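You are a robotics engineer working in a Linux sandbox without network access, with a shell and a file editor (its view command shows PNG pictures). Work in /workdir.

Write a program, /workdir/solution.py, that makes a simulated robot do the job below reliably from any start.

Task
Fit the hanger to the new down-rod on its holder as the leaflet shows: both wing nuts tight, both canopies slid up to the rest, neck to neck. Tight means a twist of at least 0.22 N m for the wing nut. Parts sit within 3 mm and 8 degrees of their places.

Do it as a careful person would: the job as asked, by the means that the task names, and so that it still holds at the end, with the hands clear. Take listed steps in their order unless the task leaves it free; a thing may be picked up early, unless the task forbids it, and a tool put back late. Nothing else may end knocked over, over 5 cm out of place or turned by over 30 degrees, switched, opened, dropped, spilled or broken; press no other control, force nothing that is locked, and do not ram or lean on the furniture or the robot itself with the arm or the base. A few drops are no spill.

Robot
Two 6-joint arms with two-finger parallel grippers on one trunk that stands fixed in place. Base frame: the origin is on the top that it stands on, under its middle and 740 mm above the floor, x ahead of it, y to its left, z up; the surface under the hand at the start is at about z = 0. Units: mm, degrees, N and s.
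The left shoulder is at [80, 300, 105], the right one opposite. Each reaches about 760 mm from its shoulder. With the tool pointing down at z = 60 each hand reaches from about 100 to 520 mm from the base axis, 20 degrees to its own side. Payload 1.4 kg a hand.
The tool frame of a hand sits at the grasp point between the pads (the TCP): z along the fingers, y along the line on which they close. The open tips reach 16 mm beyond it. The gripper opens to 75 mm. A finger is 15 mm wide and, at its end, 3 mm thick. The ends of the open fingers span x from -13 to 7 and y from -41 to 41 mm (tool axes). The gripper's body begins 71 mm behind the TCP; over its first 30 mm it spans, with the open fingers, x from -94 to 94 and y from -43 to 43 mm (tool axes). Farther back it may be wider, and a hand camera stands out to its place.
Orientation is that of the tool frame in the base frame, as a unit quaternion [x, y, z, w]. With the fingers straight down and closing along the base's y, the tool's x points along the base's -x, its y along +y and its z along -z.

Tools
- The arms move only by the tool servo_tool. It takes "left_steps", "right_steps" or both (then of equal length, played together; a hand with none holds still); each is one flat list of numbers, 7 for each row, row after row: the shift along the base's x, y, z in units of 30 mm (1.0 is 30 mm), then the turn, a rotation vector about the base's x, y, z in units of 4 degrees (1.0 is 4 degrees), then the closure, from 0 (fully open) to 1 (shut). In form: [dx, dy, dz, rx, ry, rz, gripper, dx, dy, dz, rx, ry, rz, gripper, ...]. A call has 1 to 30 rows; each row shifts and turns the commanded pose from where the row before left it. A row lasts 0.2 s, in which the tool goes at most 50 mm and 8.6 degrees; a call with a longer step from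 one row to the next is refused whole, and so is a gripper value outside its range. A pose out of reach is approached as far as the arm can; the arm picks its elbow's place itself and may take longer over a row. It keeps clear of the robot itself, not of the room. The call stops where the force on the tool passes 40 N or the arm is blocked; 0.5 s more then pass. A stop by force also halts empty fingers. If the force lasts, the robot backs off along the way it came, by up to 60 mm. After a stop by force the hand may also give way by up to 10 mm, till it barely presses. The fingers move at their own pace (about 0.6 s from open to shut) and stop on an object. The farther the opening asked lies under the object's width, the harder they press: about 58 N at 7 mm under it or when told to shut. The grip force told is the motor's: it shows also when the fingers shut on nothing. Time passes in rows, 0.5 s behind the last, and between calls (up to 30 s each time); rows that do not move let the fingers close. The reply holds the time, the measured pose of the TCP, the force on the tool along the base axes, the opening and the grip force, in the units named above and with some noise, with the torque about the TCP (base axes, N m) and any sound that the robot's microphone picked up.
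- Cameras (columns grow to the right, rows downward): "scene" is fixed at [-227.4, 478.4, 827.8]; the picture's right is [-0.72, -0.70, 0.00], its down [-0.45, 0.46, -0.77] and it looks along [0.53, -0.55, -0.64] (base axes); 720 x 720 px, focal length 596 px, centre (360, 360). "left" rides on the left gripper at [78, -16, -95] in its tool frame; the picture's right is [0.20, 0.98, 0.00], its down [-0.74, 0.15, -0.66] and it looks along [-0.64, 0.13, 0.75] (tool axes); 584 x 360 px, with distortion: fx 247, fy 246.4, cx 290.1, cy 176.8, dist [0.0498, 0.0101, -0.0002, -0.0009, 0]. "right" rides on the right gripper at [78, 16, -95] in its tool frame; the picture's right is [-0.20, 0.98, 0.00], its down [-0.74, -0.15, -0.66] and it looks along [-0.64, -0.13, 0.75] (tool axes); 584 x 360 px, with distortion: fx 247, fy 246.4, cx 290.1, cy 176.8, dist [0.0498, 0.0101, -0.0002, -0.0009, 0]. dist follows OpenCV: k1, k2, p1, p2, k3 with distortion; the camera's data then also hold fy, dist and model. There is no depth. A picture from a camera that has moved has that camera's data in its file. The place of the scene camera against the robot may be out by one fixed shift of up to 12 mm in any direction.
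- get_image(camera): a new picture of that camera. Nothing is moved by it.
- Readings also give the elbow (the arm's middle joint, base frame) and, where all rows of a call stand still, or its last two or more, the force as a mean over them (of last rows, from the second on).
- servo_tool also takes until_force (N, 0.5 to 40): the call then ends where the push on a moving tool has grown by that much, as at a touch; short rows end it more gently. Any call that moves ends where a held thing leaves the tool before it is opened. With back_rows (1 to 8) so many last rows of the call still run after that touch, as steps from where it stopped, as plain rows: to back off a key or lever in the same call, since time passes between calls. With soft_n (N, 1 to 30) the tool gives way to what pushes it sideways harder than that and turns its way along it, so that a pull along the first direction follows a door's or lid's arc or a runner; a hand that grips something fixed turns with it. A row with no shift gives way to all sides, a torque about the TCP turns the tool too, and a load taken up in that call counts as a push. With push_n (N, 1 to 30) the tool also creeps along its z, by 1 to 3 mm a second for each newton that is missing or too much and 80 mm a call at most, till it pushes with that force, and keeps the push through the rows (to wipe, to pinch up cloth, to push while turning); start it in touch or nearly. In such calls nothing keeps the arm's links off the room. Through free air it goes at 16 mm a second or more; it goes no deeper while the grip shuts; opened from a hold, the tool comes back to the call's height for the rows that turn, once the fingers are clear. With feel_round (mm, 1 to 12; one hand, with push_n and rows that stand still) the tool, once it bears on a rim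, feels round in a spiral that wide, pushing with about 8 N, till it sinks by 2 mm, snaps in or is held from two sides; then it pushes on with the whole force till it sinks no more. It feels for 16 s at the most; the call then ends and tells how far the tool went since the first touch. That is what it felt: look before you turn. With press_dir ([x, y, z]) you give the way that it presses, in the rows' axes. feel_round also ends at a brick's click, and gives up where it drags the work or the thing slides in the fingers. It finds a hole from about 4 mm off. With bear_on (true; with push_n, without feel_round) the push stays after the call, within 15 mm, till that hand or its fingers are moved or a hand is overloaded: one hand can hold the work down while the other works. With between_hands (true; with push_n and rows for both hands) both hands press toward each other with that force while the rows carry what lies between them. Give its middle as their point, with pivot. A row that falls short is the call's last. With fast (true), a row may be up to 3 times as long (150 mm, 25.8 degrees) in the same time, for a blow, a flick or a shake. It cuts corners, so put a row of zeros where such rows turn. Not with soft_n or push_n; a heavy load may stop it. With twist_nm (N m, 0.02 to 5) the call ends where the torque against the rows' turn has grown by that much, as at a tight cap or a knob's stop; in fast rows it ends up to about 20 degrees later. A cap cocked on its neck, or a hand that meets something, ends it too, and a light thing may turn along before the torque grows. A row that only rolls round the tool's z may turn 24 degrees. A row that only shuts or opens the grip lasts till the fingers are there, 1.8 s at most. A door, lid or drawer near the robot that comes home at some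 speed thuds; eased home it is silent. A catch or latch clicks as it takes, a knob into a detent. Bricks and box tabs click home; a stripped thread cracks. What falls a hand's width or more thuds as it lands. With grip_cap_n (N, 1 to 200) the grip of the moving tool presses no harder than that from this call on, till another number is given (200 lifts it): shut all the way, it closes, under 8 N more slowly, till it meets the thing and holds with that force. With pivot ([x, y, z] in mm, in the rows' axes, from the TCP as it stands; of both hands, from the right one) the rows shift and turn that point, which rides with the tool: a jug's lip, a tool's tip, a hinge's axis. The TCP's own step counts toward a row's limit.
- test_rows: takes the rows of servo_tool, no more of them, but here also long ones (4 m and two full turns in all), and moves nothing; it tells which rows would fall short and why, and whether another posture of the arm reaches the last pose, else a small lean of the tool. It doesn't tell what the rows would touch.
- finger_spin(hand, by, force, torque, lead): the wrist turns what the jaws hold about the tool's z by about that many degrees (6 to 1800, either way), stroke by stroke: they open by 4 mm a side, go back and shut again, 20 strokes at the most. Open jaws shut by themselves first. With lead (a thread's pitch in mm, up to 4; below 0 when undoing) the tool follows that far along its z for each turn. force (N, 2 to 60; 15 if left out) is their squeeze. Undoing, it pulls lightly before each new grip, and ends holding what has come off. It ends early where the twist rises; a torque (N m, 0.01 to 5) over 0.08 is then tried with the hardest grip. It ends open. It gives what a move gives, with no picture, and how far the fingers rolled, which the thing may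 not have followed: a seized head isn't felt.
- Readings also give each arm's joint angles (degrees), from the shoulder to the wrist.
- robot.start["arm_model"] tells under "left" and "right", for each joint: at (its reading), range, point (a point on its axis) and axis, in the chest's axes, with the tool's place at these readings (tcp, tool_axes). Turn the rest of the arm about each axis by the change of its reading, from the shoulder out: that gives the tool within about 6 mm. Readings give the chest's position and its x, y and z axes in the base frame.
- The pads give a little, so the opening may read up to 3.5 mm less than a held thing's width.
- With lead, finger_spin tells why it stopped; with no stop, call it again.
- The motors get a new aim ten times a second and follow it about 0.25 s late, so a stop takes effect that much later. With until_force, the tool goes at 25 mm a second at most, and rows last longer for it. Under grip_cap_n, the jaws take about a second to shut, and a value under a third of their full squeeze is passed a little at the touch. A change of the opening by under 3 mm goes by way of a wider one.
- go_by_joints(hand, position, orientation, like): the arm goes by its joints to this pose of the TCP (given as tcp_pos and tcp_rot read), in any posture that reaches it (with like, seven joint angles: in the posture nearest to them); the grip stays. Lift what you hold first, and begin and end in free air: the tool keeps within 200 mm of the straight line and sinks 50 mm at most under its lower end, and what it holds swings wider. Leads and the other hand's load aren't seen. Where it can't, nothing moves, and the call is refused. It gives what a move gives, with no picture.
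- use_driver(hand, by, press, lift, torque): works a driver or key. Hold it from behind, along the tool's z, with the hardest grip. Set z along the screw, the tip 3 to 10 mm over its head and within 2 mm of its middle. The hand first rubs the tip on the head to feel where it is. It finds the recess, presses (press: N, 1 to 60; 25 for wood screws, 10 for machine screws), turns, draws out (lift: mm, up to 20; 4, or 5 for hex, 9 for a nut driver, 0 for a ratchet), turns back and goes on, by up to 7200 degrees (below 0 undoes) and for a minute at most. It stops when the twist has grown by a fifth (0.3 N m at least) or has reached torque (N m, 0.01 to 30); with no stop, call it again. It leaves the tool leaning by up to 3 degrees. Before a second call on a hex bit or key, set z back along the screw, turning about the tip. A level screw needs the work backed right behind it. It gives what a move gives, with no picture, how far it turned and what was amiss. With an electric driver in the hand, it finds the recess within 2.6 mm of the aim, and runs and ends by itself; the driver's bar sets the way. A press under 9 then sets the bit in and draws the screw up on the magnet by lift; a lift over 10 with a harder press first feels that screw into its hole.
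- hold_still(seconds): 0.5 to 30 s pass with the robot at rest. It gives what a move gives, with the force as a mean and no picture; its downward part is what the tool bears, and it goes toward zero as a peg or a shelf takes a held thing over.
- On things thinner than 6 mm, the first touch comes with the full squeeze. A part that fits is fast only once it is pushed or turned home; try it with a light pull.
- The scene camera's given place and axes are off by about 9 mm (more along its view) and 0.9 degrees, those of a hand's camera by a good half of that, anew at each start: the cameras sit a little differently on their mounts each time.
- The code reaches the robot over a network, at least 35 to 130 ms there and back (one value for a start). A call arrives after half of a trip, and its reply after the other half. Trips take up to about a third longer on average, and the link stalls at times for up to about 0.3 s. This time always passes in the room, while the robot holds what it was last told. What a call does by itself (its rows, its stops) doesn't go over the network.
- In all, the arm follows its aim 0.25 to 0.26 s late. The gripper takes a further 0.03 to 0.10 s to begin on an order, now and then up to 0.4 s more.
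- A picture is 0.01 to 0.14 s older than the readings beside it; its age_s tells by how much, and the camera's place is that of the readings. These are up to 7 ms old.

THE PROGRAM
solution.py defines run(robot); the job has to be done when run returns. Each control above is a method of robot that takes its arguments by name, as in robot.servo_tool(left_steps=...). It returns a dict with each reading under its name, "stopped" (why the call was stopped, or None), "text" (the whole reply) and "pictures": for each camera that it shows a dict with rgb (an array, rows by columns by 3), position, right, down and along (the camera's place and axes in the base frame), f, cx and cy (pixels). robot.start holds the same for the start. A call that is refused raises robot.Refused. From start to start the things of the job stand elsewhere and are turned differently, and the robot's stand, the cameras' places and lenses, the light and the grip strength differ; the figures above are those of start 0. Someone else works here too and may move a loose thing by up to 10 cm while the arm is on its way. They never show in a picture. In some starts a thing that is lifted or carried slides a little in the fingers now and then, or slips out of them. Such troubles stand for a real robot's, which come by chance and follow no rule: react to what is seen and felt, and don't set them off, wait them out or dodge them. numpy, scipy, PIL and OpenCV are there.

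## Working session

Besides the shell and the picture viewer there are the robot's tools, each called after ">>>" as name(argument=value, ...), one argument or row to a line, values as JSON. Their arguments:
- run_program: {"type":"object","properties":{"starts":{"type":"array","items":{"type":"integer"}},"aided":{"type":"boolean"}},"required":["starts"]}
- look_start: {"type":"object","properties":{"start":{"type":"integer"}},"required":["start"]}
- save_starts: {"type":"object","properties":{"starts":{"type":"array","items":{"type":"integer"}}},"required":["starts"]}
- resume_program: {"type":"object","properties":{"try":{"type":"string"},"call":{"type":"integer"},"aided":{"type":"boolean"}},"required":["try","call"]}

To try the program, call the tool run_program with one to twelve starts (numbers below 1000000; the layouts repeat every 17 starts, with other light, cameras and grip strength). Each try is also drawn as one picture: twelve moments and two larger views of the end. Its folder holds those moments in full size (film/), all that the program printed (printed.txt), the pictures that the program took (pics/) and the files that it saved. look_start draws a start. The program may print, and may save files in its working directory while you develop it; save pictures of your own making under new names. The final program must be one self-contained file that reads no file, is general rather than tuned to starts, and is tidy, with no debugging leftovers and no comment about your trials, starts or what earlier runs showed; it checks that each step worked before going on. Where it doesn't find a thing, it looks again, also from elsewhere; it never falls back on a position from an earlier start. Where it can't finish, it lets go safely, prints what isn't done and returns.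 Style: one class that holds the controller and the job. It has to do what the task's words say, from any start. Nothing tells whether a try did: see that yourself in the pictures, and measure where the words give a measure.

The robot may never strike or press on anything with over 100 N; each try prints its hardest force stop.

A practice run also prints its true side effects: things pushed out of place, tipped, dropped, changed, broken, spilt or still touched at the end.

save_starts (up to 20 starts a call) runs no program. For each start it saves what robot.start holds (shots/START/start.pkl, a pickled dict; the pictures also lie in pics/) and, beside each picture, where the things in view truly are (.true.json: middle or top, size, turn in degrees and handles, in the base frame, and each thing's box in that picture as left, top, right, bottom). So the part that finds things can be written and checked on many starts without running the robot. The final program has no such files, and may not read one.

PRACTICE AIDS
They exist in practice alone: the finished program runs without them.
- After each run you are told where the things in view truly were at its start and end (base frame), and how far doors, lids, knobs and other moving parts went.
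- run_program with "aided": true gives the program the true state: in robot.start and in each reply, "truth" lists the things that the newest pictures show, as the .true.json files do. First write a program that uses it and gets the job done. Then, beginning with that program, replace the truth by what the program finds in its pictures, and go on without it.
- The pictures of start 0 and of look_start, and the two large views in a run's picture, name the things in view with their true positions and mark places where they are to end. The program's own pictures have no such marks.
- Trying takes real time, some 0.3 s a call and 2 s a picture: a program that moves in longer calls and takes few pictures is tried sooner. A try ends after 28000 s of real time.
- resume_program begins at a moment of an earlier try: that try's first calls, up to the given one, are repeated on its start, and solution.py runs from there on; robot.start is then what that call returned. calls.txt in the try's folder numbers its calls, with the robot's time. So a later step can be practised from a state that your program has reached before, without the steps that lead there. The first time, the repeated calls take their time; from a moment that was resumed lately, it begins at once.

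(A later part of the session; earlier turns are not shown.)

```bash
cd /workdir; sed -n 480,930p src/e_job.py
```

```text
                    plans.append(Record(arm=arm, thing=thing, target=None, cost=cost + costs.min(), opening=opening,
                                        way=way, hold=inverse(thing.frame) @ tools[costs.argmin()]))
        return cheapest(plan for plan in plans if np.isfinite(plan.cost))

    def best_plan(self, thing, grasps, targets, solids):
        """The best plan of both arms; the later targets are second choices."""
        best = None
        for rank, target in enumerate(targets):
            for hand, arm in self.arms.items():
                if len(grasps[hand].holds) and (best is None or best.cost > 1.5 * rank):
                    plan = self.plan(arm, thing, grasps[hand], target, solids[hand])
                    if plan and (best is None or plan.cost + 1.5 * rank < best.cost):
                        best, plan.cost = plan, plan.cost + 1.5 * rank
        return best

    def free_spots(self, thing):
        """Places on the mat with room around them, the roomiest and handiest first."""
        spots = lattice(np.arange(-300, -40, 20), np.arange(-620, 380, 20), [20])
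        solids = np.r_[self.obstacles(self.arms["left"], [thing], planning=True), WORKROOM]
        room = distances(solids, spots * [1, 1, 0.2]).min(0) - min(thing.kind.radius, 60)
        reach = np.min([np.abs(np.linalg.norm(spots - self.root(arm)[:3, 3], axis=1) - 370)
                        for arm in self.arms.values()], 0)
        merit = np.minimum(room, 60) - reach / 5 - np.linalg.norm(spots - thing.frame[:3, 3], axis=1) / 20
        chosen = []
        for spot in spots[np.argsort(-merit)][:(room > 12).sum()]:
            if room[(spots == spot).all(1)][0] > 12 and all(np.linalg.norm(spot - other) > 70 for other in chosen):
                chosen.append(spot)
        return np.array(chosen) * [1, 1, 0]

    def staging_plan(self, thing, grasps, targets, solids, limit):
        """A plan to lay the thing down where it can be taken anew for the targets, at a cost under the limit."""
        kind, best, found = thing.kind, None, 0
        rest = kind.rests[kind is CANOPY]
        for spot in self.free_spots(thing)[:6]:
            for yaw in range(0, 1 if kind.turns > 2 and kind is not CANOPY else 360, 30):
                frame = pose(spot, turn(Z, yaw)) @ rest
                if distances(solids["left"], apply(frame, kind.corners[::5])).min() < 8:
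                    continue
                anew = {hand: self.holds_for(arm, thing, frame, solids[hand]) for hand, arm in self.arms.items()}
                second = self.best_plan(thing, anew, targets, solids)
                if second and second.cost < limit:
                    first = self.best_plan(thing, grasps, [on_mat([frame])], solids)
                    if first and max(first.cost, second.cost) < limit:
                        found += 1
                        first.cost += second.cost
                        best = first if best is None or first.cost < best.cost else best
            if found > 2 or best and best.cost < 6:
                break
        return best

    def rescue_plan(self, thing, grasps, solids):
        """A plan to bring the thing to a roomy spot, turned towards lying flat as far as the hand can."""
        kind, axes, best = thing.kind, thing.frame[:3, :3], None
        up = np.sign(axes[2, 2]) * Z if kind.flips else Z
        righting = turn_of(turn_onto(axes[:, 2], up)) * all(kind is not other for other in (CANOPY, ROD, BOLT))
        spots = self.free_spots(thing)[:3]
        for left in np.arange(0, np.linalg.norm(righting) + 5, 10) if len(spots) else ():
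            leaning = turn(righting, 1 - left / max(np.linalg.norm(righting), 1)) @ axes
            rest = pose((0, 0, 1.5 - (kind.corners @ leaning[2]).min()), leaning)
            frames = [pose(spot, turn(Z, yaw)) @ rest for spot in spots for yaw in range(0, 360, 20)]
            plan = self.best_plan(thing, grasps, [on_mat(frames, False)], solids)
            if plan and (best is None or plan.cost + left / 5 < best.cost):
                best, plan.cost, plan.awkward = plan, plan.cost + left / 5, True
        return best

    def options(self, things):
        for thing in things:
            solids = {hand: self.obstacles(arm, [thing], planning=True) for hand, arm in self.arms.items()}
            yield thing, {hand: self.holds_for(arm, thing, thing.frame, solids[hand]) for hand, arm in self.arms.items()}, solids

    def choose(self, things, targets, straight=True):
        """Which of the things to take and how: straight to a target if that is easy, else to a better place."""
        options = list(self.options(things))
        plans = [self.best_plan(thing, grasps, targets, solids) for thing, grasps, solids in options if straight]
        direct = cheapest(plans)
        if direct and (direct.cost < 7 or direct.thing.moves):
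            return direct
        options.sort(key=lambda option: min(np.min(own.costs, initial=99) for own in option[1].values()))
        for thing, grasps, solids in options:
            if any(len(own.holds) for own in grasps.values()):
                staging = self.staging_plan(thing, grasps, targets, solids, direct.cost - 1 if direct else np.inf)
                if staging:
                    return staging
        return direct or next(filter(None, self.last_resorts(options)), None)

    def last_resorts(self, options):
        """Plans for things that no plain grasp reaches, from the surest on."""
        for wider, spare in ((0, 4), (10, 4), (0, -1), (10, -1)):
            for thing, _, solids in options:
                grasps = {hand: self.awkward_holds_for(arm, thing, solids[hand], wider, spare) for hand, arm in self.arms.items()}
                yield any(len(own.holds) for own in grasps.values()) and self.rescue_plan(thing, grasps, solids)
                if wider and spare > 0:
                    yield self.shove_plan(thing, solids)

    def move(self, plan):
        """Carry out a plan that only takes a part to a better place."""
        if plan.target is None:
            self.shove(plan)
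        elif self.pick_up(plan):
            self.put_down(plan)

    def shove(self, plan):
        arm, thing = plan.arm, plan.thing
        self.say("PLAN shove", thing.kind.name, arm.name, plan.cost, plan.way)  #dev
        self.park(self.other(arm))
        arm.closure = 1 - plan.opening / OPEN
        self.travel(arm, shifted(thing.frame @ plan.hold, 35 * Z))
        height = (thing.frame @ plan.hold)[2, 3]
        for above in (12, 0):
            if not self.refine(arm, thing, self.look(arm)):
                self.misses.append((thing.kind, thing.frame[:3, 3]))
                raise Missing(thing)
            tool = thing.frame @ plan.hold
            tool[2, 3] = height
            self.hover(arm, shifted(tool, above * Z), speed=4)
        for shift in (SHOVE * plan.way, (SHOVE - 6) * plan.way, (SHOVE - 6) * plan.way + 40 * Z):
            self.glide(arm, shifted(tool, shift), speed=3 + shift[2] / 8, still=1)
        thing.frame = shifted(thing.frame, SHOVE * plan.way)
        self.lose(thing)

    def is_in_the_way(self, thing, kind):
        """Whether a loose part must be moved before a part of this kind is fitted: for room, or to stay within reach."""
        place = thing.frame[None, :3, 3]
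        if thing.kind is CANOPY and (kind is ROD or kind is CANOPY and not self.fitted[-2]):
            return distances(ROD_ROOM, place).min() < 42
        rod = moved(ROD.solids, STEPS[4].targets[0].frames[0])
        return kind is ROD and thing.kind is not ROD and distances(rod, place).min() < 90 and not any(
            (self.holds_for(arm, thing, thing.frame, np.r_[self.obstacles(arm, [thing], planning=True), rod]).costs < 6).any()
            for arm in self.arms.values())

    # ---- looking over the bench ----

    def find_stand(self):
        """Where the robot stands at the bench, roughly, from the scene camera."""
        picture = self.robot.get_image(camera="scene")["pictures"]["scene"]
        found = find_bench(Record(rgb=picture["rgb"], lens=lens_of(picture), camera=camera_of(picture), hidden=None,
                                  fields={}))
        stand = inverse(found.frame)
        self.errors[:3] = *stand[:2, 3], heading(stand[:3, 0])
        return found.share

    def sights(self, arm, view, cameras, spots):
        """How well cameras with this view's lens and fingers would see each spot, from 0 to 1."""
        local = (spots - cameras[:, None, :3, 3]) @ cameras[:, :3, :3]
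        pixels, ranges = to_pixels(view.lens, local), np.linalg.norm(local, axis=2)
        seen = (local[..., 2] > 20) & in_frame(view.lens, pixels, 15)
        seen &= sample(cv2.dilate(view.hidden, np.ones((21, 21))), pixels, cv2.INTER_NEAREST) == 0
        solids = np.r_[BENCH_SOLIDS, moved(ROBOT_SOLIDS, self.stand())]
        some = seen.any(0)
        seen[:, some] &= ~screened(solids[solids[:, 2] > 19], cameras[:, :3, 3], spots[some])
        steep = (cameras[:, 2:3, 3] - spots[:, 2]) / ranges
        return seen * np.clip((420 - ranges) / 100, 0, 1) * np.clip((steep - 0.4) / 0.2, 0, 1)

    def best_lookout(self, arm, view, spots, needs, unlike=()):
        """The tool pose that shows most of what is still needed of the spots, and how much that is."""
        batches = list(self.lookouts(arm, spots[needs > 0], 200, 310, unlike, steep=40))
        if not batches:
            return None, 0
        tools = np.concatenate(batches)[:250]
        gains = np.minimum(self.sights(arm, view, tools @ arm.mount, spots[needs > 0]), needs[needs > 0]).sum(1)
        merits = gains / (4 + self.effort(arm, joints_for(self.root(arm), tools)))
        for direction in unlike:
            merits *= np.clip(np.linalg.norm((tools @ arm.mount)[:, :3, 2] - direction, axis=1) / 0.6, 0.05, 1)
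        return tools[merits.argmax()], gains[merits.argmax()]

    def look_from(self, arm, tool):
        """Go to a tool pose and look; the view also tells what is known to stand in it, apart from the wood."""
        self.travel(arm, tool)
        view = self.look(arm)
        links = [arm_solids(link_frames(self.root(own), self.posture(own))) for own in (arm, self.other(arm))]
        solids = np.concatenate([ROOM_SOLIDS, moved(ROBOT_SOLIDS, self.stand()), links[0][:2], links[1]])
        view.screens = joined(solid_mesh(solids), *[placed(thing.kind.mesh, thing.frame) for thing in self.fitted if thing])
        view.screens.materials[:] = OTHER
        return view

    def try_look(self, arm, tool):
        """The view from a tool pose in a list, which is empty where the arm does not get there."""
        try:
            return [self.look_from(arm, tool)]
        except Trouble as trouble:
            self.say("no look", trouble)  #dev
            self.setbacks += 1
            if self.setbacks > 30:
                raise
            return []

    def anchor(self, arm):
        """Learn the arm's errors from views of the wooden fixtures from several sides."""
        edges = BENCH_MESH.edges[BENCH_MESH.edges[..., 2].min(1) > 1]
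        lengths = np.linalg.norm(edges[:, 1] - edges[:, 0], axis=1)
        edges = edges[self.chance.choice(len(edges), 300, p=lengths / lengths.sum())]
        marks = edges[:, 0] + self.chance.uniform(size=(300, 1)) * (edges[:, 1] - edges[:, 0]) + Z
        self.set_jaws(arm, 0)
        view, views, tried = self.picture(arm), [], []
        for _ in range(10):
            tool, _ = self.best_lookout(arm, view, marks, np.ones(len(marks)), tried)
            for view in [] if tool is None else self.try_look(arm, tool):
                tried.append(view.camera[:3, 2])
                views += [view] * view.anchored
            if len(views) == 3:
                return views
        raise Trouble("the holder is not seen")

    def survey(self, spots, views=(), times=2.0):
        """Take pictures till each spot has been seen so many times, as far as the arms can."""
        views, needs = list(views), np.full(len(spots), times)
        for view in views:
            needs -= self.sights(view.arm, view, view.camera[None], spots)[0]
        reaches = {hand: np.linalg.norm(spots - self.root(arm)[:3, 3], axis=1) for hand, arm in self.arms.items()}
        for arm in self.arms.values():
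            own = (reaches[arm.name] < 700) & (reaches[arm.name] <= reaches[self.other(arm).name])
            view = None
            while (own * needs).max() > 0.3 and len(views) < 40:
                if view is None:
                    self.park(self.other(arm))
                    self.set_jaws(arm, 0)
                    view = self.picture(arm)
                tool, gain = self.best_lookout(arm, view, spots, own * needs)
                if gain < min(7, len(spots) / 20):
                    break
                for view in self.try_look(arm, tool):
                    views.append(view)
                    needs -= self.sights(arm, view, view.camera[None], spots)[0]
        return views

    def views_of(self, point, near=140, far=260, slant=0):
        """One picture of a point after another, each from a new side, by the nearer arm as long as it can."""
        sides = []
        for arm in sorted(self.arms.values(), key=lambda arm: np.linalg.norm(self.root(arm)[:3, 3] - point)):
            self.park(self.other(arm))
            for _ in range(4):
                tools = next(self.lookouts(arm, point, near, far, sides, slant=slant), None)
                if tools is None:
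                    break
                arm.closure = 1.0
                sides.append(unit(point - (tools[0] @ arm.mount)[:3, 3]))
                yield from self.try_look(arm, tools[0])

    def close_views(self, point):
        return list(islice(self.views_of(point), 2))

    def washer_is_on(self, goal):
        """A washer hardly shows on the strap from above, so look for its rim from the side."""
        for view in islice(self.views_of(goal[:3, 3], 130, 200, slant=52), 3):
            contrast = rim_contrast(view, goal[:3, 3], WASHER.radius)
            self.say("washer rim", contrast, angle_between(goal[:3, 3] - view.camera[:3, 3], -Z))  #dev
            if contrast > 0.07:
                return True
        return False

    def lacking(self, kind):
        return sum(step.kind is kind for step in STEPS) - sum(thing.kind is kind for thing in self.things)

    def add_part(self, stock, kind, found, views):
        """Enter a part that was found, unless a known one lies there or it has been sought there in vain before."""
        place = found.frame[:3, 3]
        taken = any(distances(moved(thing.kind.solids, thing.frame), place[None]).min() < 3 * (thing.kind is kind) - 1
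                    or thing.kind is kind and np.linalg.norm(thing.frame[:3, 3] - place) < 8 for thing in self.things)
        if taken or sum(missed is kind and np.linalg.norm(at - place) < 8 for missed, at in self.misses) > 1:
            return
        if kind is BOLT:
            found.frame = find_flats(views_on(views, kind, found.frame, self.scenery()), found.frame, self.scenery(), 1)
        spread = spread_of(2, 2, 2, 4, 4, 4) if found.leaning else spread_of(2, 2, 0.6, 0.6, 0.6, 4)
        spread[3:] *= min(1, 30 / kind.radius)
        if kind is ROD:
            spread = widened(spread, seen_from(found.frame, spread_of(0, 0, 0, 4, 0, 0)))
        self.things.append(thing_of(kind, found.frame, spread))
        cross_out(stock, self.things[-1])
        self.say("found", kind.name, found.frame[:3, 3], found.share, found.leaning)  #dev

    def take_stock(self, views, spots):
        """Add the lacking parts that the views show among the spots; doubtful ones are looked at more closely."""
        stock = colour_map(views, spots)
        for thing in self.things:
            cross_out(stock, thing)
        for kind in filter(self.lacking, KINDS):
            doubtful = []
            for view in views:
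                view.fields.clear()
            for proposal in islice(proposals(stock, kind), self.lacking(kind) + 4):
                found = identify(views, kind, proposal, self.scenery())
                if found and found.share > 0.56 and not found.leaning and kind is not ROD:
                    self.add_part(stock, kind, found, views)
                elif found and found.share > 0.25:
                    doubtful.append((found.share * proposal.score, proposal, found))
                if self.lacking(kind) <= sum(found.share > 0.5 for *_, found in doubtful):
                    break
            for _, proposal, found in sorted(doubtful, key=lambda entry: -entry[0]):
                place = found.frame[:3, 3]
                if self.lacking(kind) and all(np.linalg.norm(place - thing.frame[:3, 3]) > 10 for thing in self.things):
                    self.say("doubtful", kind.name, place, found.share, proposal.score, found.leaning)  #dev
                    if kind is ROD:
                        close = [view for end in (-X, X) for view in self.close_views(apply(found.frame, ROD_HOLE * end))]
                        found = close and find_holes(close, found.frame, self.scenery())
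                    else:
                        close = self.close_views(place)
                        found = identify(close, kind, proposal, self.scenery())
                        if found and found.share < 0.68 * kind.contrast:
                            other = any_way_up(close, kind, place, self.scenery())
                            self.say("any way up", found.share, other.share, found.support, other.support)  #dev
                            found = other if other.share > max(found.share + 0.1, 0.55) else found
                    if found and found.share > 0.4:
                        self.add_part(stock, kind, found, close)

    def find_parts(self, views=()):
        """Search till all parts are known, first around the place where one was lost."""
        solids = np.r_[BENCH_SOLIDS[BENCH_SOLIDS[:, 2] > 25], moved(ROBOT_SOLIDS, self.stand()), UNDER_SHELF]
        spots = SPOTS[distances(solids, SPOTS).min(0) > 8]
        apart = 0 * spots[:, 0] if self.last_seen is None else np.linalg.norm((spots - self.last_seen)[:, :2], axis=1)
        for radius in (2000, 2000) if self.last_seen is None else (125, 260, 2000):
            self.searching = any(map(self.lacking, KINDS))
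            if self.searching:
                self.take_stock(self.survey(spots[apart < radius], views), spots[apart < radius])
                views = ()
        if any(map(self.lacking, KINDS)):
            self.misses = []
        self.searching, self.last_seen = False, None

    # ---- seeing parts closely ----

    def watch(self, thing):
        """Carry this thing's pose along with the arms' errors from now on."""
        self.watched = thing
        self.doubt[WATCHED, :] = self.doubt[:, WATCHED] = 0
        if thing:
            self.doubt[WATCHED, WATCHED] = thing.spread @ thing.spread.T

    def refine(self, arm, thing, view, leeways=(0.0, 2.5), least=0.33):
        """Improve a resting thing's pose from the arm's newest view; False where it is not seen there."""
        if thing is not self.watched:
            self.watch(thing)
        slopes = -self.camera_slopes(arm, thing.frame[:3, 3])
        slopes[:, WATCHED] = np.eye(6)
        around, before, best = self.scenery([thing]), thing.frame, None
        for leeway in leeways:
            doubt = self.doubt.copy()
            doubt[WATCHED, WATCHED] += spread_of(leeway, leeway, 0.3 * leeway, leeway, leeway, 3 * leeway) ** 2
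            spread = root_of(slopes @ doubt @ slopes.T + VIEW_NOISE ** 2)
            found = locate([view], thing.kind, thing.frame, spread, around)
            self.last = found  #dev
            if found.support > 6 and found.share > (best[0].share + 0.15 if best else least * thing.kind.contrast):
                best = found, slopes, spread, doubt
            if found.share > 0.62 * thing.kind.contrast:
                break
        if best:
            self.absorb(*best)
            thing.frame = unspun(thing.kind, thing.frame, before)
            view.camera = self.tool(arm) @ arm.mount
        return best is not None

    def refine_grip(self, arm, view):
        """Measure how the load lies in the fingers, which it may have slid between; False where it is not seen."""
        load, kind = arm.load, arm.load.thing.kind
        fingers = finger_mesh(arm.width)
        around = joined(fingers, box(-900, 900, -900, 900, 300, 301, OTHER))
        close = Record(rgb=view.rgb, lens=view.lens, camera=arm.mount, hidden=None, fields={})
        band = np.zeros(view.rgb.shape[:2], np.uint8)
        band[int(project(close, [[-5, -40, -60], [-5, 40, -60]])[:, 1].min()) - 12:] = 1
        for pixel in outline(close, fingers, np.eye(4), placed(kind.mesh, load.grip), spacing=1).pixels:
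            cv2.circle(band, tuple(pixel.round().astype(int).tolist()), 1, 1, -1)
        close.hidden = band
        found = locate([close], kind, load.taken, about_pinch(load.taken, load.doubt), around)
        moved_on = not np.array_equal(load.doubt, GRIP_DOUBT)
        self.fits = [found]  #dev
        for scale in (1, 2.5):
            if found.share < 0.85 * load.share / scale ** 0.5:
                doubt = widened(load.doubt, scale * SLIDE, WOBBLE * (kind is CANOPY))
                slid = locate([close], kind, load.taken, about_pinch(load.taken, doubt), around)
                self.fits.append(slid)  #dev
                if (slid.support > 1.1 * found.support + 4 and slid.share > max(found.share + 0.1, 0.6 * load.share)
                        and is_pinched(kind, slid.frame, load.width)):
                    found, moved_on = slid, True
        if found.share < 0.25 * kind.contrast:
            return False
        load.grip, load.spread = unspun(kind, found.frame, load.grip), found.spread
        if moved_on and found.share > 0.6 * load.share:
            load.taken, load.doubt = load.grip, GRIP_DOUBT
        load.share = max(found.share, 0.9 * load.share)
        self.carry_along(arm, self.tool(arm))
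        return True

    # ---- picking up and putting in place ----

    def grasp(self, plan):
        """Close in on the plan's part by sight and take hold of it; False where it lies too differently for the plan."""
        arm, thing, kind, opening = plan.arm, plan.thing, plan.thing.kind, plan.opening
        self.park(self.other(arm))
        arm.closure = 1 - opening / OPEN
        self.travel(arm, backed(thing.frame @ plan.hold, 40, plan.lead))
        for distance in (min(kind.radius / 3 + 7, 18), 0):
            view = self.look(arm)
            if not self.refine(arm, thing, view):
                self.misses.append((kind, thing.frame[:3, 3]))
                raise Missing(thing)
            if kind is BOLT:
                thing.frame = find_flats([view], thing.frame, self.scenery([thing]))
            tool = thing.frame @ plan.hold
            if not self.can_reach(arm, tool, opening, thing, 3 + thing.replans):
                thing.replans += 1
                return False
            if distance:
                self.hover(arm, backed(tool, distance, plan.lead))
        self.glide(arm, backed(tool, 3, plan.lead))
        self.glide(arm, shifted(tool, -1.3 * Z * (kind is STRAP or kind is WASHER)), speed=2.5, still=1)
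        self.shut(arm, min(kind.force, 20) if plan.awkward else kind.force)
        if not self.may_hold(arm, plan.width if not plan.awkward else 0) or arm.width > opening - 2:
            raise Missing(thing)
        grip = inverse(self.tool(arm)) @ thing.frame
        grip[1, 3] = inverse(plan.hold)[1, 3]
        self.watch(None)
        wobble = 2 if plan.awkward else kind is CANOPY
        arm.load = Record(thing=thing, grip=grip, taken=grip, spread=GRIP_DOUBT, share=0.9 * kind.contrast,
                          doubt=np.hypot(GRIP_DOUBT, wobble * WOBBLE), width=arm.width)
        arm.trimming = 0.35
        return True

    @staticmethod
    def may_hold(arm, width):
        """Whether the opening allows for a thing of this width; the pads give, so a thin one does not show."""
        return width < 4 or max(width - 7, 0.8) < arm.width < width + 3

    def check_load(self, arm):
        """Look at the load and measure how it lies in the fingers."""
        view = self.look(arm)
        if not (self.may_hold(arm, arm.load.width) and self.refine_grip(arm, view)):
            raise Trouble(f"the {arm.load.thing.kind.name} has slipped")
        return view

    def let_go(self, arm, frame, spread, opening):
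        """Open the fingers on a load that rests at this frame, draw back and look whether it does."""
        thing = arm.load.thing
        self.set_jaws(arm, opening)
        thing.frame, thing.spread, arm.load = frame, spread, None
        self.hover(arm, backed(self.tool(arm), 40), speed=8)
        view = self.look(arm)
        if not self.refine(arm, thing, view):
            raise Missing(thing)
        return view

    def put_down(self, plan):
        arm, thing, goal = plan.arm, plan.thing, plan.goal
        self.travel(arm, shifted(goal, 18 * Z) @ inverse(arm.load.grip))
        self.refine_grip(arm, self.look(arm))
        tool = shifted(goal, -0.7 * Z) @ inverse(arm.load.grip)
        if plan.awkward:
            tool = goal @ plan.hold
            goal = tool @ arm.load.grip
        balls = gripper_balls(arm.name, plan.width + thing.kind.slack)
        tool = shifted(tool, Z * max(0, -1 - (apply(tool, balls[:, :3])[:, 2] - balls[:, 3]).min()))
        self.glide(arm, tool, speed=3, still=2)
        thing.moves += 1
```

```bash
cd /workdir; sed -n 930,1378p src/e_job.py
```

```text
        thing.moves += 1
        self.let_go(arm, nearest_rest(thing.kind, goal), spread_of(2, 2, 0.3, 2, 2, 5), arm.width + thing.kind.slack)

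    def measure_carriers(self, arm, view, way):
        """Find how the bolts stand in their pockets or, for what goes along it, how the rod lies."""
        for thing, play in [(self.rod, ROD_PLAY)] if way is Y else [(bolt, BOLT_PLAY) for bolt in self.bolts if bolt]:
            thing.spread = widened(thing.spread * 0.5, play)
            self.watch(thing)
            self.refine(arm, thing, view, leeways=(0.0,), least=0.4)
        self.watch(None)

    def peck(self, plan, attempt, view):
        """Aim the next try a little differently."""
        way, (along, across, twist) = plan.target.way, PECKS[attempt % len(PECKS)]
        sight = unit(np.cross(way, np.cross(plan.target.marks.mean(0) - view.camera[:3, 3], way)))
        plan.aside = along * sight + across * np.cross(way, sight)
        if plan.thing.kind is BOLT:
            before = plan.goal
            plan.goal = turned(before, turn(Z, twist - plan.twist))
            if self.can_seat(plan):
                plan.twist = twist
            else:
                plan.goal = before

    def can_seat(self, plan):
        return self.can_reach(plan.arm, self.tool_for(plan, plan.target.entry), plan.arm.width + 3, plan.thing, 6)

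    def lined_up(self, goal, target, depth):
        """The goal, moved sideways to where the bolts or the rod are at that depth past their ends."""
        if target.way is Y:
            along = self.rod.frame[:3, 0] * np.sign(self.rod.frame[1, 0])
            post = self.rod.frame[:3, 3] + (max(depth, 0) - 150.2) * along
            return shifted(turned(goal, turn_onto(Y, along), target.marks[0]), (post - target.marks[0]) * [1, 0, 1])
        if not target.bolts:
            return goal
        posts = np.array([apply(self.bolts[k].frame, (21 - max(depth, 0)) * Z) for k in target.bolts])
        offsets = (posts - target.marks) * [1, 1, 0]
        yaw = np.degrees((offsets[-1, 0] - offsets[0, 0]) / PITCH)
        return shifted(turned(goal, turn(Z, yaw)), offsets.mean(0))

    def progress(self, plan, depth):
        """How far the load's bores have at least gone onto their places, and how far they are off them sideways."""
        target = plan.target
        offsets = (apply(self.lined_up(plan.goal, target, depth) @ inverse(plan.goal), target.marks)
                   - apply(plan.thing.frame @ inverse(plan.goal), target.marks))
        along = offsets @ target.way
        return target.entry - along.max(), np.linalg.norm(offsets - along[:, None] * target.way, axis=1).max()

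    def tool_for(self, plan, depth):
        """The tool pose that holds the load at this depth on its place."""
        place, target = self.lined_up(plan.goal, plan.target, depth), plan.target
        return shifted(place, (depth - target.entry) * target.way + plan.aside) @ inverse(plan.arm.load.grip)

    def engage(self, plan, pushes, enough, centred, first=0):
        """Start the load onto its place by light tries, till a picture shows it deep enough and centred."""
        arm, thing, target = plan.arm, plan.thing, plan.target
        self.travel(arm, self.tool_for(plan, -target.approach))
        for attempt in range(first, first + len(PECKS)):
            view = self.check_load(arm)
            self.measure_carriers(arm, view, target.way)
            if not self.can_seat(plan):
                raise Trouble(f"the {thing.kind.name} lies badly in the fingers")
            self.peck(plan, attempt, view)
            self.hover(arm, self.tool_for(plan, -4.5))
            self.check_load(arm)
            for push in pushes:
                self.glide(arm, self.tool_for(plan, push), speed=2.0, still=2)
                depth, off = self.progress(plan, push)
                self.say("push", push, "depth", depth, "off", off)  #dev
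                if depth < push - 1.9:
                    break
            else:
                self.check_load(arm)
                depth, off = self.progress(plan, push)
                self.say("try", attempt, "depth", depth, "off", off)  #dev
                if depth > enough and off < centred:
                    return attempt
            self.hover(arm, shifted(self.tool(arm), -(13 + max(depth, 0)) * target.way), speed=4)
            if attempt % 5 == 4 and not self.fitted[2] and any(self.bolts):
                self.check_bolts(arm)
        raise Trouble(f"the {thing.kind.name} does not go onto its place")

    def check_bolts(self, arm):
        """Look from higher up whether the bolts, which nothing holds yet, still stand in their pockets."""
        tool = self.tool(arm)
        self.hover(arm, shifted(tool, 20 * Z))
        view = self.check_load(arm)
        for bolt in filter(None, self.bolts):
            found = locate([view], BOLT, bolt.frame, widened(BOLT_PLAY, 2 * VIEW_NOISE), self.scenery([bolt]))
            if found.total > 15 and found.share < 0.25:
                raise Missing(bolt)
        self.hover(arm, tool)

    def slide_home(self, plan, depth):
        """Carry the load on from this depth in stages, easing back and trying anew where it sticks, and let go of it."""
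        arm, thing, target, way, jams = plan.arm, plan.thing, plan.target, plan.target.way, 0
        end = target.entry + 1 + 0.7 * thing.pushes
        while depth < end:
            depth = min(depth + (8 if way is Y else 5), end)
            self.glide(arm, self.tool_for(plan, depth), speed=2.5, still=1)
            reached, off = self.progress(plan, depth)
            self.say("down", depth, reached, off)  #dev
            if reached < min(depth, target.entry) - 2.8 or off > 3.5 + 2 * (way is Y):
                if reached > target.entry - 5 and way is not Y:
                    break
                jams += 1
                if jams > len(PECKS):
                    raise Trouble(f"the {thing.kind.name} jams")
                depth, plan.aside = min(reached, depth) - 2.5, np.zeros(3)
                self.glide(arm, self.tool_for(plan, depth), still=3)
                self.peck(plan, jams - 1, self.check_load(arm))
                plan.aside *= 0.7
        self.refine_grip(arm, self.look(arm))
        self.say("home", target.entry, *self.progress(plan, depth))  #dev
        home = self.lined_up(plan.goal, target, target.entry)
        if way is Y:
            thing.hanging, home = True, shifted(home, -Z)
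        return self.let_go(arm, home, spread_of(0.6, 0.6, 0.4, 1, 1, 1.5) if way is not Y else spread_of(1, 1.5, 0.6, 4, 1, 2),
                           arm.width + thing.kind.slack)

    def push_canopy(self, thing, target):
        """Take a canopy that hangs on the rod anew and slide it home."""
        left = self.way_left(thing, target)
        start, plans = shifted(target.frames[0], -left * Y), []
        for arm in self.arms.values():
            solids = self.obstacles(arm, [thing], planning=True)
            way = target_of(target.frames, way=Y, approach=left / 2, care=0, any_way_round=False)
            plans.append(self.plan(arm, thing, self.holds_for(arm, thing, start, solids), way, solids))
        plan = cheapest(plans)
        if plan is None:
            raise Trouble("the canopy cannot be reached on the rod")
        plan.target, thing.frame = target, unspun(CANOPY, thing.frame, start)
        self.say("PLAN push", plan.arm.name, plan.cost, plan.width, left)  #dev
        if self.grasp(plan):
            thing.pushes += 1
            self.slide_home(plan, target.entry - left)

    # ---- the wing nuts ----

    def stroke(self, arm, axis, start, angle, **options):
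        """Turn the hand clockwise about the upright axis, from the tool pose start, following the thread."""
        angles = np.linspace(0, angle, int(abs(angle) / 7.8) + 2)[1:]
        tools = [shifted(turned(start, turn(Z, -part), axis), -LEAD * part / 360 * Z) for part in angles]
        return self.follow(arm, joints_for(self.root(arm), np.array(tools)), **options)

    def start_nut(self, plan):
        """Set the nut on its bolt's end and give it a first turn under a light push; undo that if it sits askew."""
        arm, nut, sweep, attempt = plan.arm, plan.thing, plan.target.sweep, -1
        for _ in range(4):
            attempt = self.engage(plan, (3,), 1.3, 1.8, attempt + 1)
            plan.axis = apply(self.bolts[plan.target.bolts[0]].frame, 21 * Z)
            start, plan.hold = self.tool_for(plan, 3), inverse(arm.load.grip)
            self.stroke(arm, plan.axis, start, sweep, still=2, twist_nm=0.3)
            self.check_load(arm)
            offset = apply(nut.frame, -8.7 * Z) - plan.axis
            self.say("started", offset)  #dev
            if offset[2] < -0.8 and np.linalg.norm(offset[:2]) < 2.4:
                plan.last_yaw, plan.frictions = heading(plan.goal[:3, 0]) - sweep, [0.1]
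                arm.load, nut.plan = None, plan
                nut.frame = pose((*plan.axis[:2], min(nut.frame[2, 3], BOLT_TOP + 7.5)), turn(Z, heading(nut.frame[:3, 0])))
                return
            self.stroke(arm, plan.axis, self.tool(arm), -wrap(heading(plan.goal[:3, 0]) - heading(nut.frame[:3, 0])) - 2)
            self.hover(arm, shifted(self.tool(arm), 15 * Z), speed=4)
        raise Trouble("the wing nut does not take its thread")

    def nut_grip(self, plan, angle):
        """The tool pose at the nut's present height, that far before the end of the hand's stroke."""
        return pose((*plan.axis[:2], plan.thing.frame[2, 3]), turn(Z, plan.last_yaw + angle)) @ plan.hold

    def stroke_left(self, plan):
        """How many degrees the hand may still turn the nut before it must take a new grip."""
        return wrap(heading((self.tool(plan.arm) @ inverse(plan.hold))[:3, 0]) - plan.last_yaw - 60) + 60

    def bear_down(self, plan):
        """Use up the stroke in small steps, or stop once two in a row find the nut tight; the twist of the last two."""
        arm, lead, twists = plan.arm, 3.5, [0.0, 0.0]
        while self.stroke_left(plan) > 4 and min(twists[-2:]) < TIGHT and len(twists) < 45:
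            before = self.stroke_left(plan)
            self.stroke(arm, plan.axis, self.nut_grip(plan, before), lead, still=2)
            twists.append(self.reply[arm.name + "_torque"][2] - np.median(plan.frictions))
            gained = before - self.stroke_left(plan)
            self.say("twist", self.stroke_left(plan), twists[-1], arm.width, lead)  #dev
            lead = np.clip(lead + np.clip(0.5 * (3.5 - gained), -2, 1.2) * (twists[-1] < TIGHT), 2, 12)
        return min(twists[-2:])

    def tighten(self, plan, snug=False):
        """Turn the nut by quarter turns, held in turn by its hub and its wings' ends, till the twist is reached."""
        arm, nut, least, unseen = plan.arm, plan.thing, min(plan.target.sweep - 90, 45), 0

        def room():
            return least + (heading(nut.frame[:3, 0]) - plan.last_yaw - least) % 90

        for count in range(70):
            self.set_jaws(arm, 50)
            now = self.stroke_left(plan)
            if self.stroke(arm, plan.axis, self.nut_grip(plan, now), now - room() - 2, still=2):
                self.trim(arm)
            nut.spread = spread_of(0.4, 0.4, 0.4, 1, 1, 8)
            self.watch(nut)
            unseen = 0 if self.refine(arm, nut, self.look(arm), leeways=(0.0, 1.0), least=0.4) else unseen + 1
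            angle, height = room(), nut.frame[2, 3]
            self.say("nut", count, unseen, nut.frame[:3, 3], angle)  #dev
            if abs(angle - self.stroke_left(plan)) > 4:
                self.glide(arm, self.nut_grip(plan, angle))
            self.shut(arm, NUT.force)
            if arm.width < 10 and unseen:
                raise Missing(nut)
            start = shifted(self.nut_grip(plan, angle), -Z * (height > NUT_HEIGHT + 6.5) * min(1 + count / 5, 3))
            if not snug and self.stroke(arm, plan.axis, start, angle, twist_nm=0.22):
                plan.frictions.append(self.reply[arm.name + "_torque"][2])
            twist = self.bear_down(plan)
            angle -= self.stroke_left(plan)
            nut.frame = shifted(turned(nut.frame, turn(Z, -angle)), -LEAD * angle / 360 * Z)
            snug = twist > 0.13
            if twist > TIGHT:
                self.set_jaws(arm, 50)
                self.watch(None)
                self.hover(arm, shifted(self.tool(arm), 35 * Z), speed=8)
                if height > NUT_HEIGHT + 2.5:
                    raise Trouble("the wing nut binds on its thread")
                return
        raise Trouble("the wing nut does not come tight")

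    def retighten(self, nut):
        plan, arm = nut.plan, nut.plan.arm
        self.park(self.other(arm))
        arm.closure = 1 - 50 / OPEN
        self.travel(arm, shifted(self.nut_grip(plan, 60), 35 * Z))
        self.look(arm)
        self.glide(arm, self.nut_grip(plan, 60))
        self.tighten(plan, snug=nut.frame[2, 3] < NUT_HEIGHT + 1)

    def pick_up(self, plan):
        """Grasp the plan's part and lift it, right off the bolts if it is stuck on them; False where a new plan is needed."""
        arm, thing = plan.arm, plan.thing
        self.say("PLAN", thing.kind.name, arm.name, plan.cost, plan.target.entry, plan.awkward, plan.width, plan.lead, plan.goal[:3, 3], plan.target.sweep)  #dev
        if not self.grasp(plan):
            return False
        if plan.awkward:
            self.hover(arm, backed(self.tool(arm), 40, plan.lead), speed=4)
            self.refine_grip(arm, self.look(arm))
        else:
            self.lift_clear(arm, 25)
            self.check_load(arm)
        return True

    def lift_clear(self, arm, least):
        """Raise the load by this much, and above the bolts' ends if it is around or beside them."""
        corners = apply(self.tool(arm) @ arm.load.grip, arm.load.thing.kind.corners)
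        near = np.linalg.norm(corners[:, None, :2] - [[0, 0], [0, -PITCH]], axis=2).min() < 15
        self.hover(arm, shifted(self.tool(arm), max(least, near * (BOLT_TOP + 15 - corners[:, 2].min())) * Z))

    def advance(self, number):
        """Do the next thing that this step of the leaflet needs; the part, once it is fitted."""
        kind, targets = STEPS[number].kind, STEPS[number].targets
        loose = [thing for thing in self.things if not self.is_fitted(thing)]
        own = [thing for thing in loose if thing.kind is kind]
        for thing in own:
            if thing.plan:
                self.retighten(thing)
                return thing
            if thing.hanging:
                if self.way_left(thing, targets[0]) < 1.9 + 0.2 * thing.pushes:
                    return thing
                return self.push_canopy(thing, targets[0])
        in_the_way = next((thing for thing in loose if self.is_in_the_way(thing, kind)), None)
        if in_the_way:
            plan = self.choose([in_the_way], next(step.targets for step in STEPS if step.kind is in_the_way.kind), False)
        else:
            plan = self.choose(own, targets)
        if plan is None:
            raise Trouble(f"no way was found to take the {(in_the_way.kind if in_the_way else kind).name}")
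        if plan.target is None or not plan.target.entry:
            return self.move(plan)
        if not self.pick_up(plan):
            return None
        if kind is NUT:
            self.start_nut(plan)
            self.tighten(plan)
            return plan.thing
        try:
            self.engage(plan, (2.5, 5.5), 3.3, 3.2)
            view = self.slide_home(plan, 5.5)
        except Trouble:
            if plan.arm.load and kind is CANOPY:
                self.glide(plan.arm, self.tool_for(plan, -plan.target.approach), speed=4)
            raise
        if kind is not CANOPY and plan.thing.frame[2, 3] < plan.goal[2, 3] + 2.5:
            self.fitted[number] = plan.thing
            self.measure_carriers(plan.arm, view, -Z)
            if kind is WASHER and not self.washer_is_on(plan.goal):
                raise Missing(plan.thing)
            return plan.thing

    # ---- the job ----

    def lose(self, thing):
        """Forget where a part is."""
        self.watch(None)
        self.things = [other for other in self.things if other is not thing]
        self.fitted = [None if other is thing else other for other in self.fitted]
        self.last_seen, self.searching = thing.frame[:3, 3], True

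    def lay_aside(self, arm):
        """Put the load down wherever there is room for it, lying flat if the hand can."""
        thing = arm.load.thing
        self.lift_clear(arm, 5)
        grasp = Record(holds=inverse(arm.load.grip)[None], widths=np.array([arm.width]), openings=np.zeros(1), leads=Z[None],
                       costs=np.zeros(1))
        solids = self.obstacles(arm)
        frames = [pose(spot, turn(Z, yaw)) @ thing.kind.rests[thing.kind is CANOPY]
                  for spot in self.free_spots(thing)[:3] for yaw in range(0, 360, 30)]
        plans = (self.plan(arm, thing, grasp, on_mat(all_shifted(frames, lift * Z)), solids) for lift in (0, 3, 7))
        grasps = {arm.name: grasp, self.other(arm).name: Record(holds=[])}
        plan = next(filter(None, plans), None) or self.rescue_plan(thing, grasps, {arm.name: solids})
        if plan is None:
            raise Trouble(f"there is no room to put the {thing.kind.name} down")
        self.put_down(plan)

    def free_hand(self, arm):
        """Bring the hand into free air and empty it."""
        if arm.load:
            self.set_jaws(arm, 0)
            view = self.look(arm)
            thin = arm.load.width < 4
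            if self.refine_grip(arm, view) and (thin or arm.width > 0.8) or not thin and arm.width > 1.5:
                arm.load.width = arm.width
                return self.lay_aside(arm)
            self.lose(arm.load.thing)
            arm.load = None
        if clearance(self.root(arm), self.posture(arm), self.balls(arm), self.obstacles(arm))[0] < 12:
            if arm.width > 1:
                self.set_jaws(arm, max(arm.width + 4 * (arm.closure == 1), OPEN * (1 - arm.closure)))
            self.hover(arm, backed(self.tool(arm), 30))

    def look_over_holder(self, number):
        """After a part was lost near the holder: see whether it fell into its place, and whether the bolts still stand."""
        step = STEPS[number]
        goal = step.targets[0].frames[0]
        if step.kind is WASHER:
            if self.lacking(WASHER) and self.washer_is_on(goal):
                self.things.append(thing_of(WASHER, goal, BOLT_PLAY))
                self.fitted[number] = self.things[-1]
            return
        views = self.close_views(goal[:3, 3])
        for bolt in filter(None, self.bolts) if not self.fitted[2] else ():
            found = locate(views, BOLT, bolt.frame, widened(BOLT_PLAY, 2 * VIEW_NOISE), self.scenery([bolt]), 1)
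            if found.total > 15 and found.share < 0.25:
                self.lose(bolt)
        if self.lacking(step.kind) and views and all(self.fitted[:number]):
            frames, spread = [goal], spread_of(0.8, 0.8, 0.6, 0.5, 0.5, 1)
            if step.kind is BOLT:
                frames = [find_flats(views, goal, self.scenery(), 1)]
            if step.kind is CANOPY:
                frames = [shifted(goal, -left * Y - Z) for left in np.arange(0, goal[1, 3] - ROD_END + 20, 16)]
                spread = spread_of(1, 6, 1, 4, 1, 3)
            found = max((locate(views, step.kind, frame, spread, self.scenery(), 1) for frame in frames),
                        key=lambda found: found.share)
            self.say("landed?", found.share, found.total, found.frame[:3, 3])  #dev
            if found.share > 0.5 * step.kind.contrast ** 0.5 and step.kind is not NUT:
                self.things.append(thing_of(step.kind, found.frame, widened(found.spread, 3 * VIEW_NOISE)))
                self.things[-1].hanging = step.kind is CANOPY
                self.fitted[number] = None if step.kind is CANOPY else self.things[-1]

    def inspect(self):
        """Look over the finished work from a distance; a canopy that is not home counts as still to do."""
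        for view in islice(self.views_of(np.array([0, -170, 70.0]), 270, 330), 1):
            for number in (-2, -1):
                canopy = self.fitted[number]
                canopy.spread = widened(canopy.spread, spread_of(0, 1.5, 0, 0, 0, 0))
                if self.refine(view.arm, canopy, view) and self.way_left(canopy, STEPS[number].targets[0]) > 3:
                    self.fitted[number] = None

    @staticmethod
    def way_left(canopy, target):
        return (target.frames[0] - canopy.frame)[1, 3]

    def work(self):
        """Take the leaflet's steps in their order, setting right whatever goes wrong on the way."""
        tries = np.zeros(len(STEPS), int)
        while not all(self.fitted):
            number = [thing is None for thing in self.fitted].index(True)
            tries[number] += 1
            if tries[number] > 14:
                raise Trouble(f"{STEPS[number].name} could not be fitted")
            try:
                self.checkpoint(STEPS[number].name)  #dev
                for arm in self.arms.values():
                    if arm.load or self.upset:
                        self.free_hand(arm)
                self.upset = False
                if self.last_seen is not None and distances(WORKROOM, self.last_seen[None])[0, 0] < 10 < self.last_seen[2] - 25:
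                    self.look_over_holder(number)
                    if self.fitted[number] or not all(self.fitted[:number]):
                        self.find_parts()
                        continue
                self.find_parts()
                thing = self.advance(number)
                if thing and thing.kind is NUT and number == 10:
                    self.retighten(self.fitted[9])
                self.fitted[number] = thing
                if all(self.fitted):
                    self.inspect()
            except Trouble as trouble:
                self.say("TROUBLE", type(trouble).__name__, trouble.args[0].kind.name if isinstance(trouble, Missing) else trouble)  #dev
                self.troubles += 1  #dev
                if self.troubles > self.patience: raise  #dev
                self.upset = True
                if isinstance(trouble, Missing):
                    self.lose(trouble.args[0])

    def get_ready(self):
        """Learn where the robot, its cameras and the parts are."""
        share = self.find_stand()
        self.calibrate()
        if share < 0.55:
            for arm in self.arms.values():
                self.park(arm)
            self.find_stand()
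        views = []
        for arm in list(self.arms.values())[::-1]:
            self.park(self.other(arm))
            views += self.anchor(arm)
        self.find_parts(views)

    def finish(self):
        """Empty the hands, take them clear of the work and tell what is left undone."""
        for arm in self.arms.values():
            with suppress(Trouble):
                self.free_hand(arm)
            with suppress(Trouble):
                if arm.load:
                    self.set_jaws(arm, arm.width + 10)
                    arm.load = None
                    self.free_hand(arm)
            with suppress(Trouble):
                if not all(self.fitted):
                    self.park(arm)
        undone = [step.name for step, thing in zip(STEPS, self.fitted) if thing is None]
        print("Not fitted: " + ", ".join(undone) if undone else "The hanger and both canopies are fitted.")

    def do_job(self):
        try:
            self.get_ready()
            self.work()
        except Trouble as trouble:
            print("Stopped:", trouble)
        finally:
            self.finish()
```

```bash
cd /workdir; cat an/ckp.py; cat lg.py; python lg.py 022_start513 515 540 | cut -c1-200; grep -n -A3 "^#532 \|^#535 " runs/022_start513/texts.txt | cut -c1-420 | head -20
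```

```text
from common import *
import os; os.chdir('/workdir/tmp')
import probe,fake
from probe import *
def at_ck(run,n):
    s=HangerFitter(fake.Fake(int(run.split('start')[1])%17)); s.__dict__.update(unsave(f'/workdir/runs/{run}/ck{n:04d}.pk')); s.say=lambda *a:print('  ',*a); return s
def blockers(s,arm,tool,balls,solids):
    root=s.root(arm); j,c=s.reach_costs(arm,tool[None]); fr=link_frames(root,j)
    P=np.r_[apply(tool,balls[:,:3]),np.concatenate([carried(fr[:,l],b)[0] for l,b in LINK_BALLS])]; R=np.r_[balls[:,3],np.concatenate([b[:,3] for l,b in LINK_BALLS])]
    d=distances(solids,P)-R; m=np.unravel_index(d.argmin(),d.shape); tb=(P[:,2]-R)
    return f'c{c[0]:.1f} sol{m[0]} at {solids[m[0],:3].round()} ball{m[1]}/{len(balls)} {balls[min(m[1],len(balls)-1)].round()} d{d.min():.1f} table {tb.min():.1f} j {j[0].round()}'
# usage: lg.py run a b [regex]  (default: no look/refine/grip lines)
import sys,re
run,a,b=sys.argv[1],int(sys.argv[2]),int(sys.argv[3]); pat=sys.argv[4] if len(sys.argv)>4 else None; out=[]
for l in open(f'/workdir/runs/{run}/log.txt'):
    m=re.match(r'#(\d+) t\d+ c\d+ +(.*)',l)
    if m and a<=int(m[1])<=b and (re.search(pat,m[2]) if pat else not re.match('look|refine|grip|CHECK',m[2])):
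        out.append(m[1]+' '+re.sub(r' +',' ',m[2].split(' sd ')[0]).replace('depth','d').replace('push','p').replace('True','T').replace('False','F').replace('((','(').replace('),',',').replace('[ ','['))
print(' | '.join(out))
517 twist 91.64 0.26 37.2 3.5 | 518 twist 91.29 0.52 37.2 4.7 | 519 twist 90.82 0.51 37.2 4.7 | 521 PLAN wing nut left 0.53 0.0 T 3.6 [0. 0. 1.] [-60. -500. 10.2] 0 | 532 TROUBLE Trouble the arm was s
8023:#532 servo_tool {'left_steps': 9}
8024-time_s: 1033.9
8025-left_tcp_pos: [370.3, -164.6, 26.2]
8026-left_tcp_rot: [0.087, 0.939, 0.045, 0.33]
--
8072:#535 servo_tool {'left_steps': 5}
8073-time_s: 1037.5
8074-left_tcp_pos: [368.2, -158.7, 11.3]
8075-left_tcp_rot: [0.095, 0.934, 0.075, 0.335]
```

```bash
cd /workdir; python lg.py 022_start512 800 826 | cut -c1-200; ls runs/022_start512/ck08*.pk runs/022_start512/ck07*.pk runs/022_start513/ck05*.pk; cat an/trace.py; cat an/show.py
```

```text
810 PLAN wing nut left 4.29 0.0 T 38.6 [0. 0. 1.] [-300. 0. 12.22] 0 | 821 TROUBLE Trouble the arm was stopped on its way
runs/022_start512/ck0794.pk
runs/022_start512/ck0810.pk
runs/022_start513/ck0521.pk
runs/022_start513/ck0532.pk
import sys,re,ast,numpy as np
sys.path.insert(0,'/workdir')
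from lib import *
np.set_printoptions(linewidth=200,suppress=True,precision=2)
run,a,b=sys.argv[1],int(sys.argv[2]),int(sys.argv[3]); h=sys.argv[4] if len(sys.argv)>4 else 'left'
for blk in open(f'/workdir/runs/{run}/texts.txt').read().split('\n#'):
    n=int(blk.lstrip('#').split()[0])
    if a<=n<=b:
        g=lambda k:np.array(ast.literal_eval(re.search(f'{h}_{k}: (.*)',blk).group(1)))
        T=pose(g('tcp_pos'),Rotation.from_quat(g('tcp_rot')).as_matrix())
        print(n,blk.split('\n')[0].split(' ',2)[2][:44],g('tcp_pos'),joints_for(ROOTS[h],T),g('contact_force'),g('torque'),g('gripper_width'),'STOP' if 'stopped' in blk else '')
# usage: show.py run n1 n2 ... [r=half size mm] [full]   (overlay of load / nearest thing)
from common import *
from probe import unsave,origin
def view_of(run,n):
    v=unsave(f'/workdir/runs/{run}/v{int(n):04d}.pk'); v.rgb=cv2.imdecode(v.jpg,1); v.fields={}; c=v.camera; v.camera=inverse(v.tool)@c; v.hidden=gripper_mask(v,np.eye(4),v.width); v.camera=c; return v
def tile(run,n,r=30,size=300,full=False,overlay=True,at=None):
    v=view_of(run,n); v.hidden=None; F=placed(finger_mesh(v.width),v.tool); S=joined(BENCH_MESH,F)
    near=[t for t in v.things if np.linalg.norm(t.frame[:3,3]-v.tool[:3,3])<(400 if full else 100)+t.kind.radius]
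    sp=3 if full else 2; P=joined(*[placed(t.kind.mesh,t.frame) for t in near]) if near else None
    L=[outline(v,P,np.eye(4),S,spacing=sp) if P else None,outline(v,F,np.eye(4),P,spacing=sp+1),None,outline(v,BENCH_MESH,np.eye(4),joined(F,P) if P else F,spacing=sp+1)] if overlay else []
    if full: im=draw(v,L,size/584,gamma=.8)
    else: im=zoom(v,np.array(at,float) if at is not None else apply(v.tool,[0,0,18]),r,L,size=size,gamma=.8)
    cv2.putText(im,str(n),(3,14),0,.5,(0,0,255),1); return im
if __name__=='__main__':
    o=dict(a.split('=') for a in sys.argv[1:] if '=' in a); ims=[]; full='full' in sys.argv
    for a in sys.argv[1:]:
        if 'start' in a: run=a
        elif a.isdigit():
            for ov in ((0,1) if 'both' in sys.argv else (not 'plain' in sys.argv,)): ims.append(tile(run,a,float(o.get('r',30)),int(o.get('s',700 if full else 340)),full,ov,eval(o.get('at','None'))))
    cv2.imwrite('/workdir/tmp/a.png',grid(ims,int(o.get('c',2 if full else 4))))
```

```bash
cd /workdir/an; python trace.py 022_start513 526 538; sed -n '8023,8046p' ../runs/022_start513/texts.txt | cut -c1-250 | grep -v right_; python trace.py 022_start512 814 824; python show.py 022_start513 530 534 022_start512 820 823 full s=600
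```

```text
526 {'left_steps': 2} [578.8 428.2  25.5] [18.24 39.94 78.51 27.1  19.18 19.9 ] [-3.3  0.3  1.1] [-0.1   0.04 -0.02] 12.4 
527 {'left_steps': 4} [581.3 427.5  22.4] [18.05 40.5  78.35 26.51 19.09 19.96] [-2.3  0.   0.4] [-0.05  0.06 -0.05] 12.4 
528 {'left_steps': 2, 'grip_cap_n': 20} [583.3 428.1  23.2] [18.03 40.52 78.33 25.98 19.04 19.99] [1.5 2.4 2.1] [-0.01  0.03 -0.06] 3.0 
529 {'left_steps': 13} [558.9 438.2  53.8] [20.03 34.28 81.36 29.67 19.59 21.04] [ 6.3  2.9 -0.6] [ 0.04 -0.03  0.12] 3.0 
531 {'left_steps': 30} [ 398.1 -121.4  129.2] [-56.47  39.91  55.2   52.44 -27.05 -42.96] [-0.3  0.   0.9] [-0.02 -0.02 -0.06] 3.0 
532 {'left_steps': 9} [ 370.3 -164.6   26.2] [-63.37  66.92  26.75  68.06 -34.96 -46.99] [-0.8 -4.7  8.3] [-0.04  0.02 -0.05] 3.0 STOP
533 {'left_steps': 2} [ 370.4 -165.    26.9] [-63.32  68.15  24.06  69.67 -34.74 -47.03] [-3.4  5.9  2.7] [-0.04 -0.07 -0.05] 3.0 
535 {'left_steps': 5} [ 368.2 -158.7   11.3] [-64.01  69.    26.35  69.15 -37.54 -47.1 ] [-7.4 -5.4 35.7] [-0.31 -0.19 -0.15] 3.0 
536 {'left_steps': 17} [ 391.8 -174.2   38.9] [-54.72  53.07  50.65  42.97   2.78   6.58] [ 5.9 -9.4  0.5] [0.08 0.02 0.09] 2.9 
538 {'left_steps': 7} [ 387.3 -175.6   27.4] [-55.23  52.08  55.26  38.88   2.58   6.71] [ 2.5 -3.2  7.1] [0.09 0.08 0.04] 2.9 
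#532 servo_tool {'left_steps': 9}
time_s: 1033.9
left_tcp_pos: [370.3, -164.6, 26.2]
left_tcp_rot: [0.087, 0.939, 0.045, 0.33]
left_contact_force: [-0.8, -4.7, 8.3]
left_mean force: [-10.0, 5.93, 37.91]
left_torque: [-0.04, 0.02, -0.05]
left_gripper_width: 3.0
left_gripper_force: 20.9
left_joint angles: [63.3, 67.1, 0.0, 26.3, 68.3, 125.0, 46.9]
left_elbow: [180.4, 65.8, 206.5]
left joints allow a turn about the tool's z of: [0.0, -70.0]
chest position: [-0.0, -0.3, 105.1]
chest axes: [[1.0, 0.0, 0.0001], [0.0, 1.0, -0.0001], [-0.0001, 0.0001, 1.0]]
stops so far: 1, the hardest at 45 N
814 {'left_steps': 8} [190.1 -20.7  35.1] [-70.25   3.45 124.41  22.89  -7.96 -11.96] [0.  0.  2.3] [ 0.07 -0.02  0.06] 48.1 
816 {'left_steps': 2} [189.7 -22.7  26.2] [-70.49   4.76 125.21  20.88  -8.1  -11.91] [-0.2  1.8  7.6] [0.22 0.01 0.08] 48.1 
817 {'left_steps': 4} [190.2 -22.2  25.4] [-70.51   4.71 125.51  20.52  -8.36 -11.95] [-3.7  3.6 13.2] [ 0.35 -0.09  0.18] 47.9 
818 {'left_steps': 2, 'grip_cap_n': 20} [194.5 -30.6  26.5] [-70.49   5.16 125.55  17.92  -8.61 -11.36] [-0.3 -0.4  5.3] [ 0.1  -0.04  0.05] 37.9 
819 {'left_steps': 14} [185.6 -14.   62.1] [-71.1   -2.23 124.47  26.18  -8.9  -11.54] [ 1.1 -0.1 -2.5] [-0.04 -0.01 -0.05] 37.9 
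821 {'left_steps': 30} [148.7 -91.3  54.4] [-54.15  23.01 119.68  13.8   51.44 -79.08] [ 2.4 -1.3  5.3] [ 0.5  -0.59  0.05] 37.9 STOP
822 {'left_steps': 2} [147.9 -89.9  54.4] [-54.16  22.88 119.5   14.65  51.31 -77.99] [ 0.7 -0.6  0.3] [ 0.   -0.05 -0.12] 37.9 
824 {'left_steps': 4} [145.6 -86.3  58.2] [-54.25  22.07 118.65  18.45  50.75 -77.22] [ 1.1  0.1 -3.1] [-0.03  0.06  0.02] 37.9 
```

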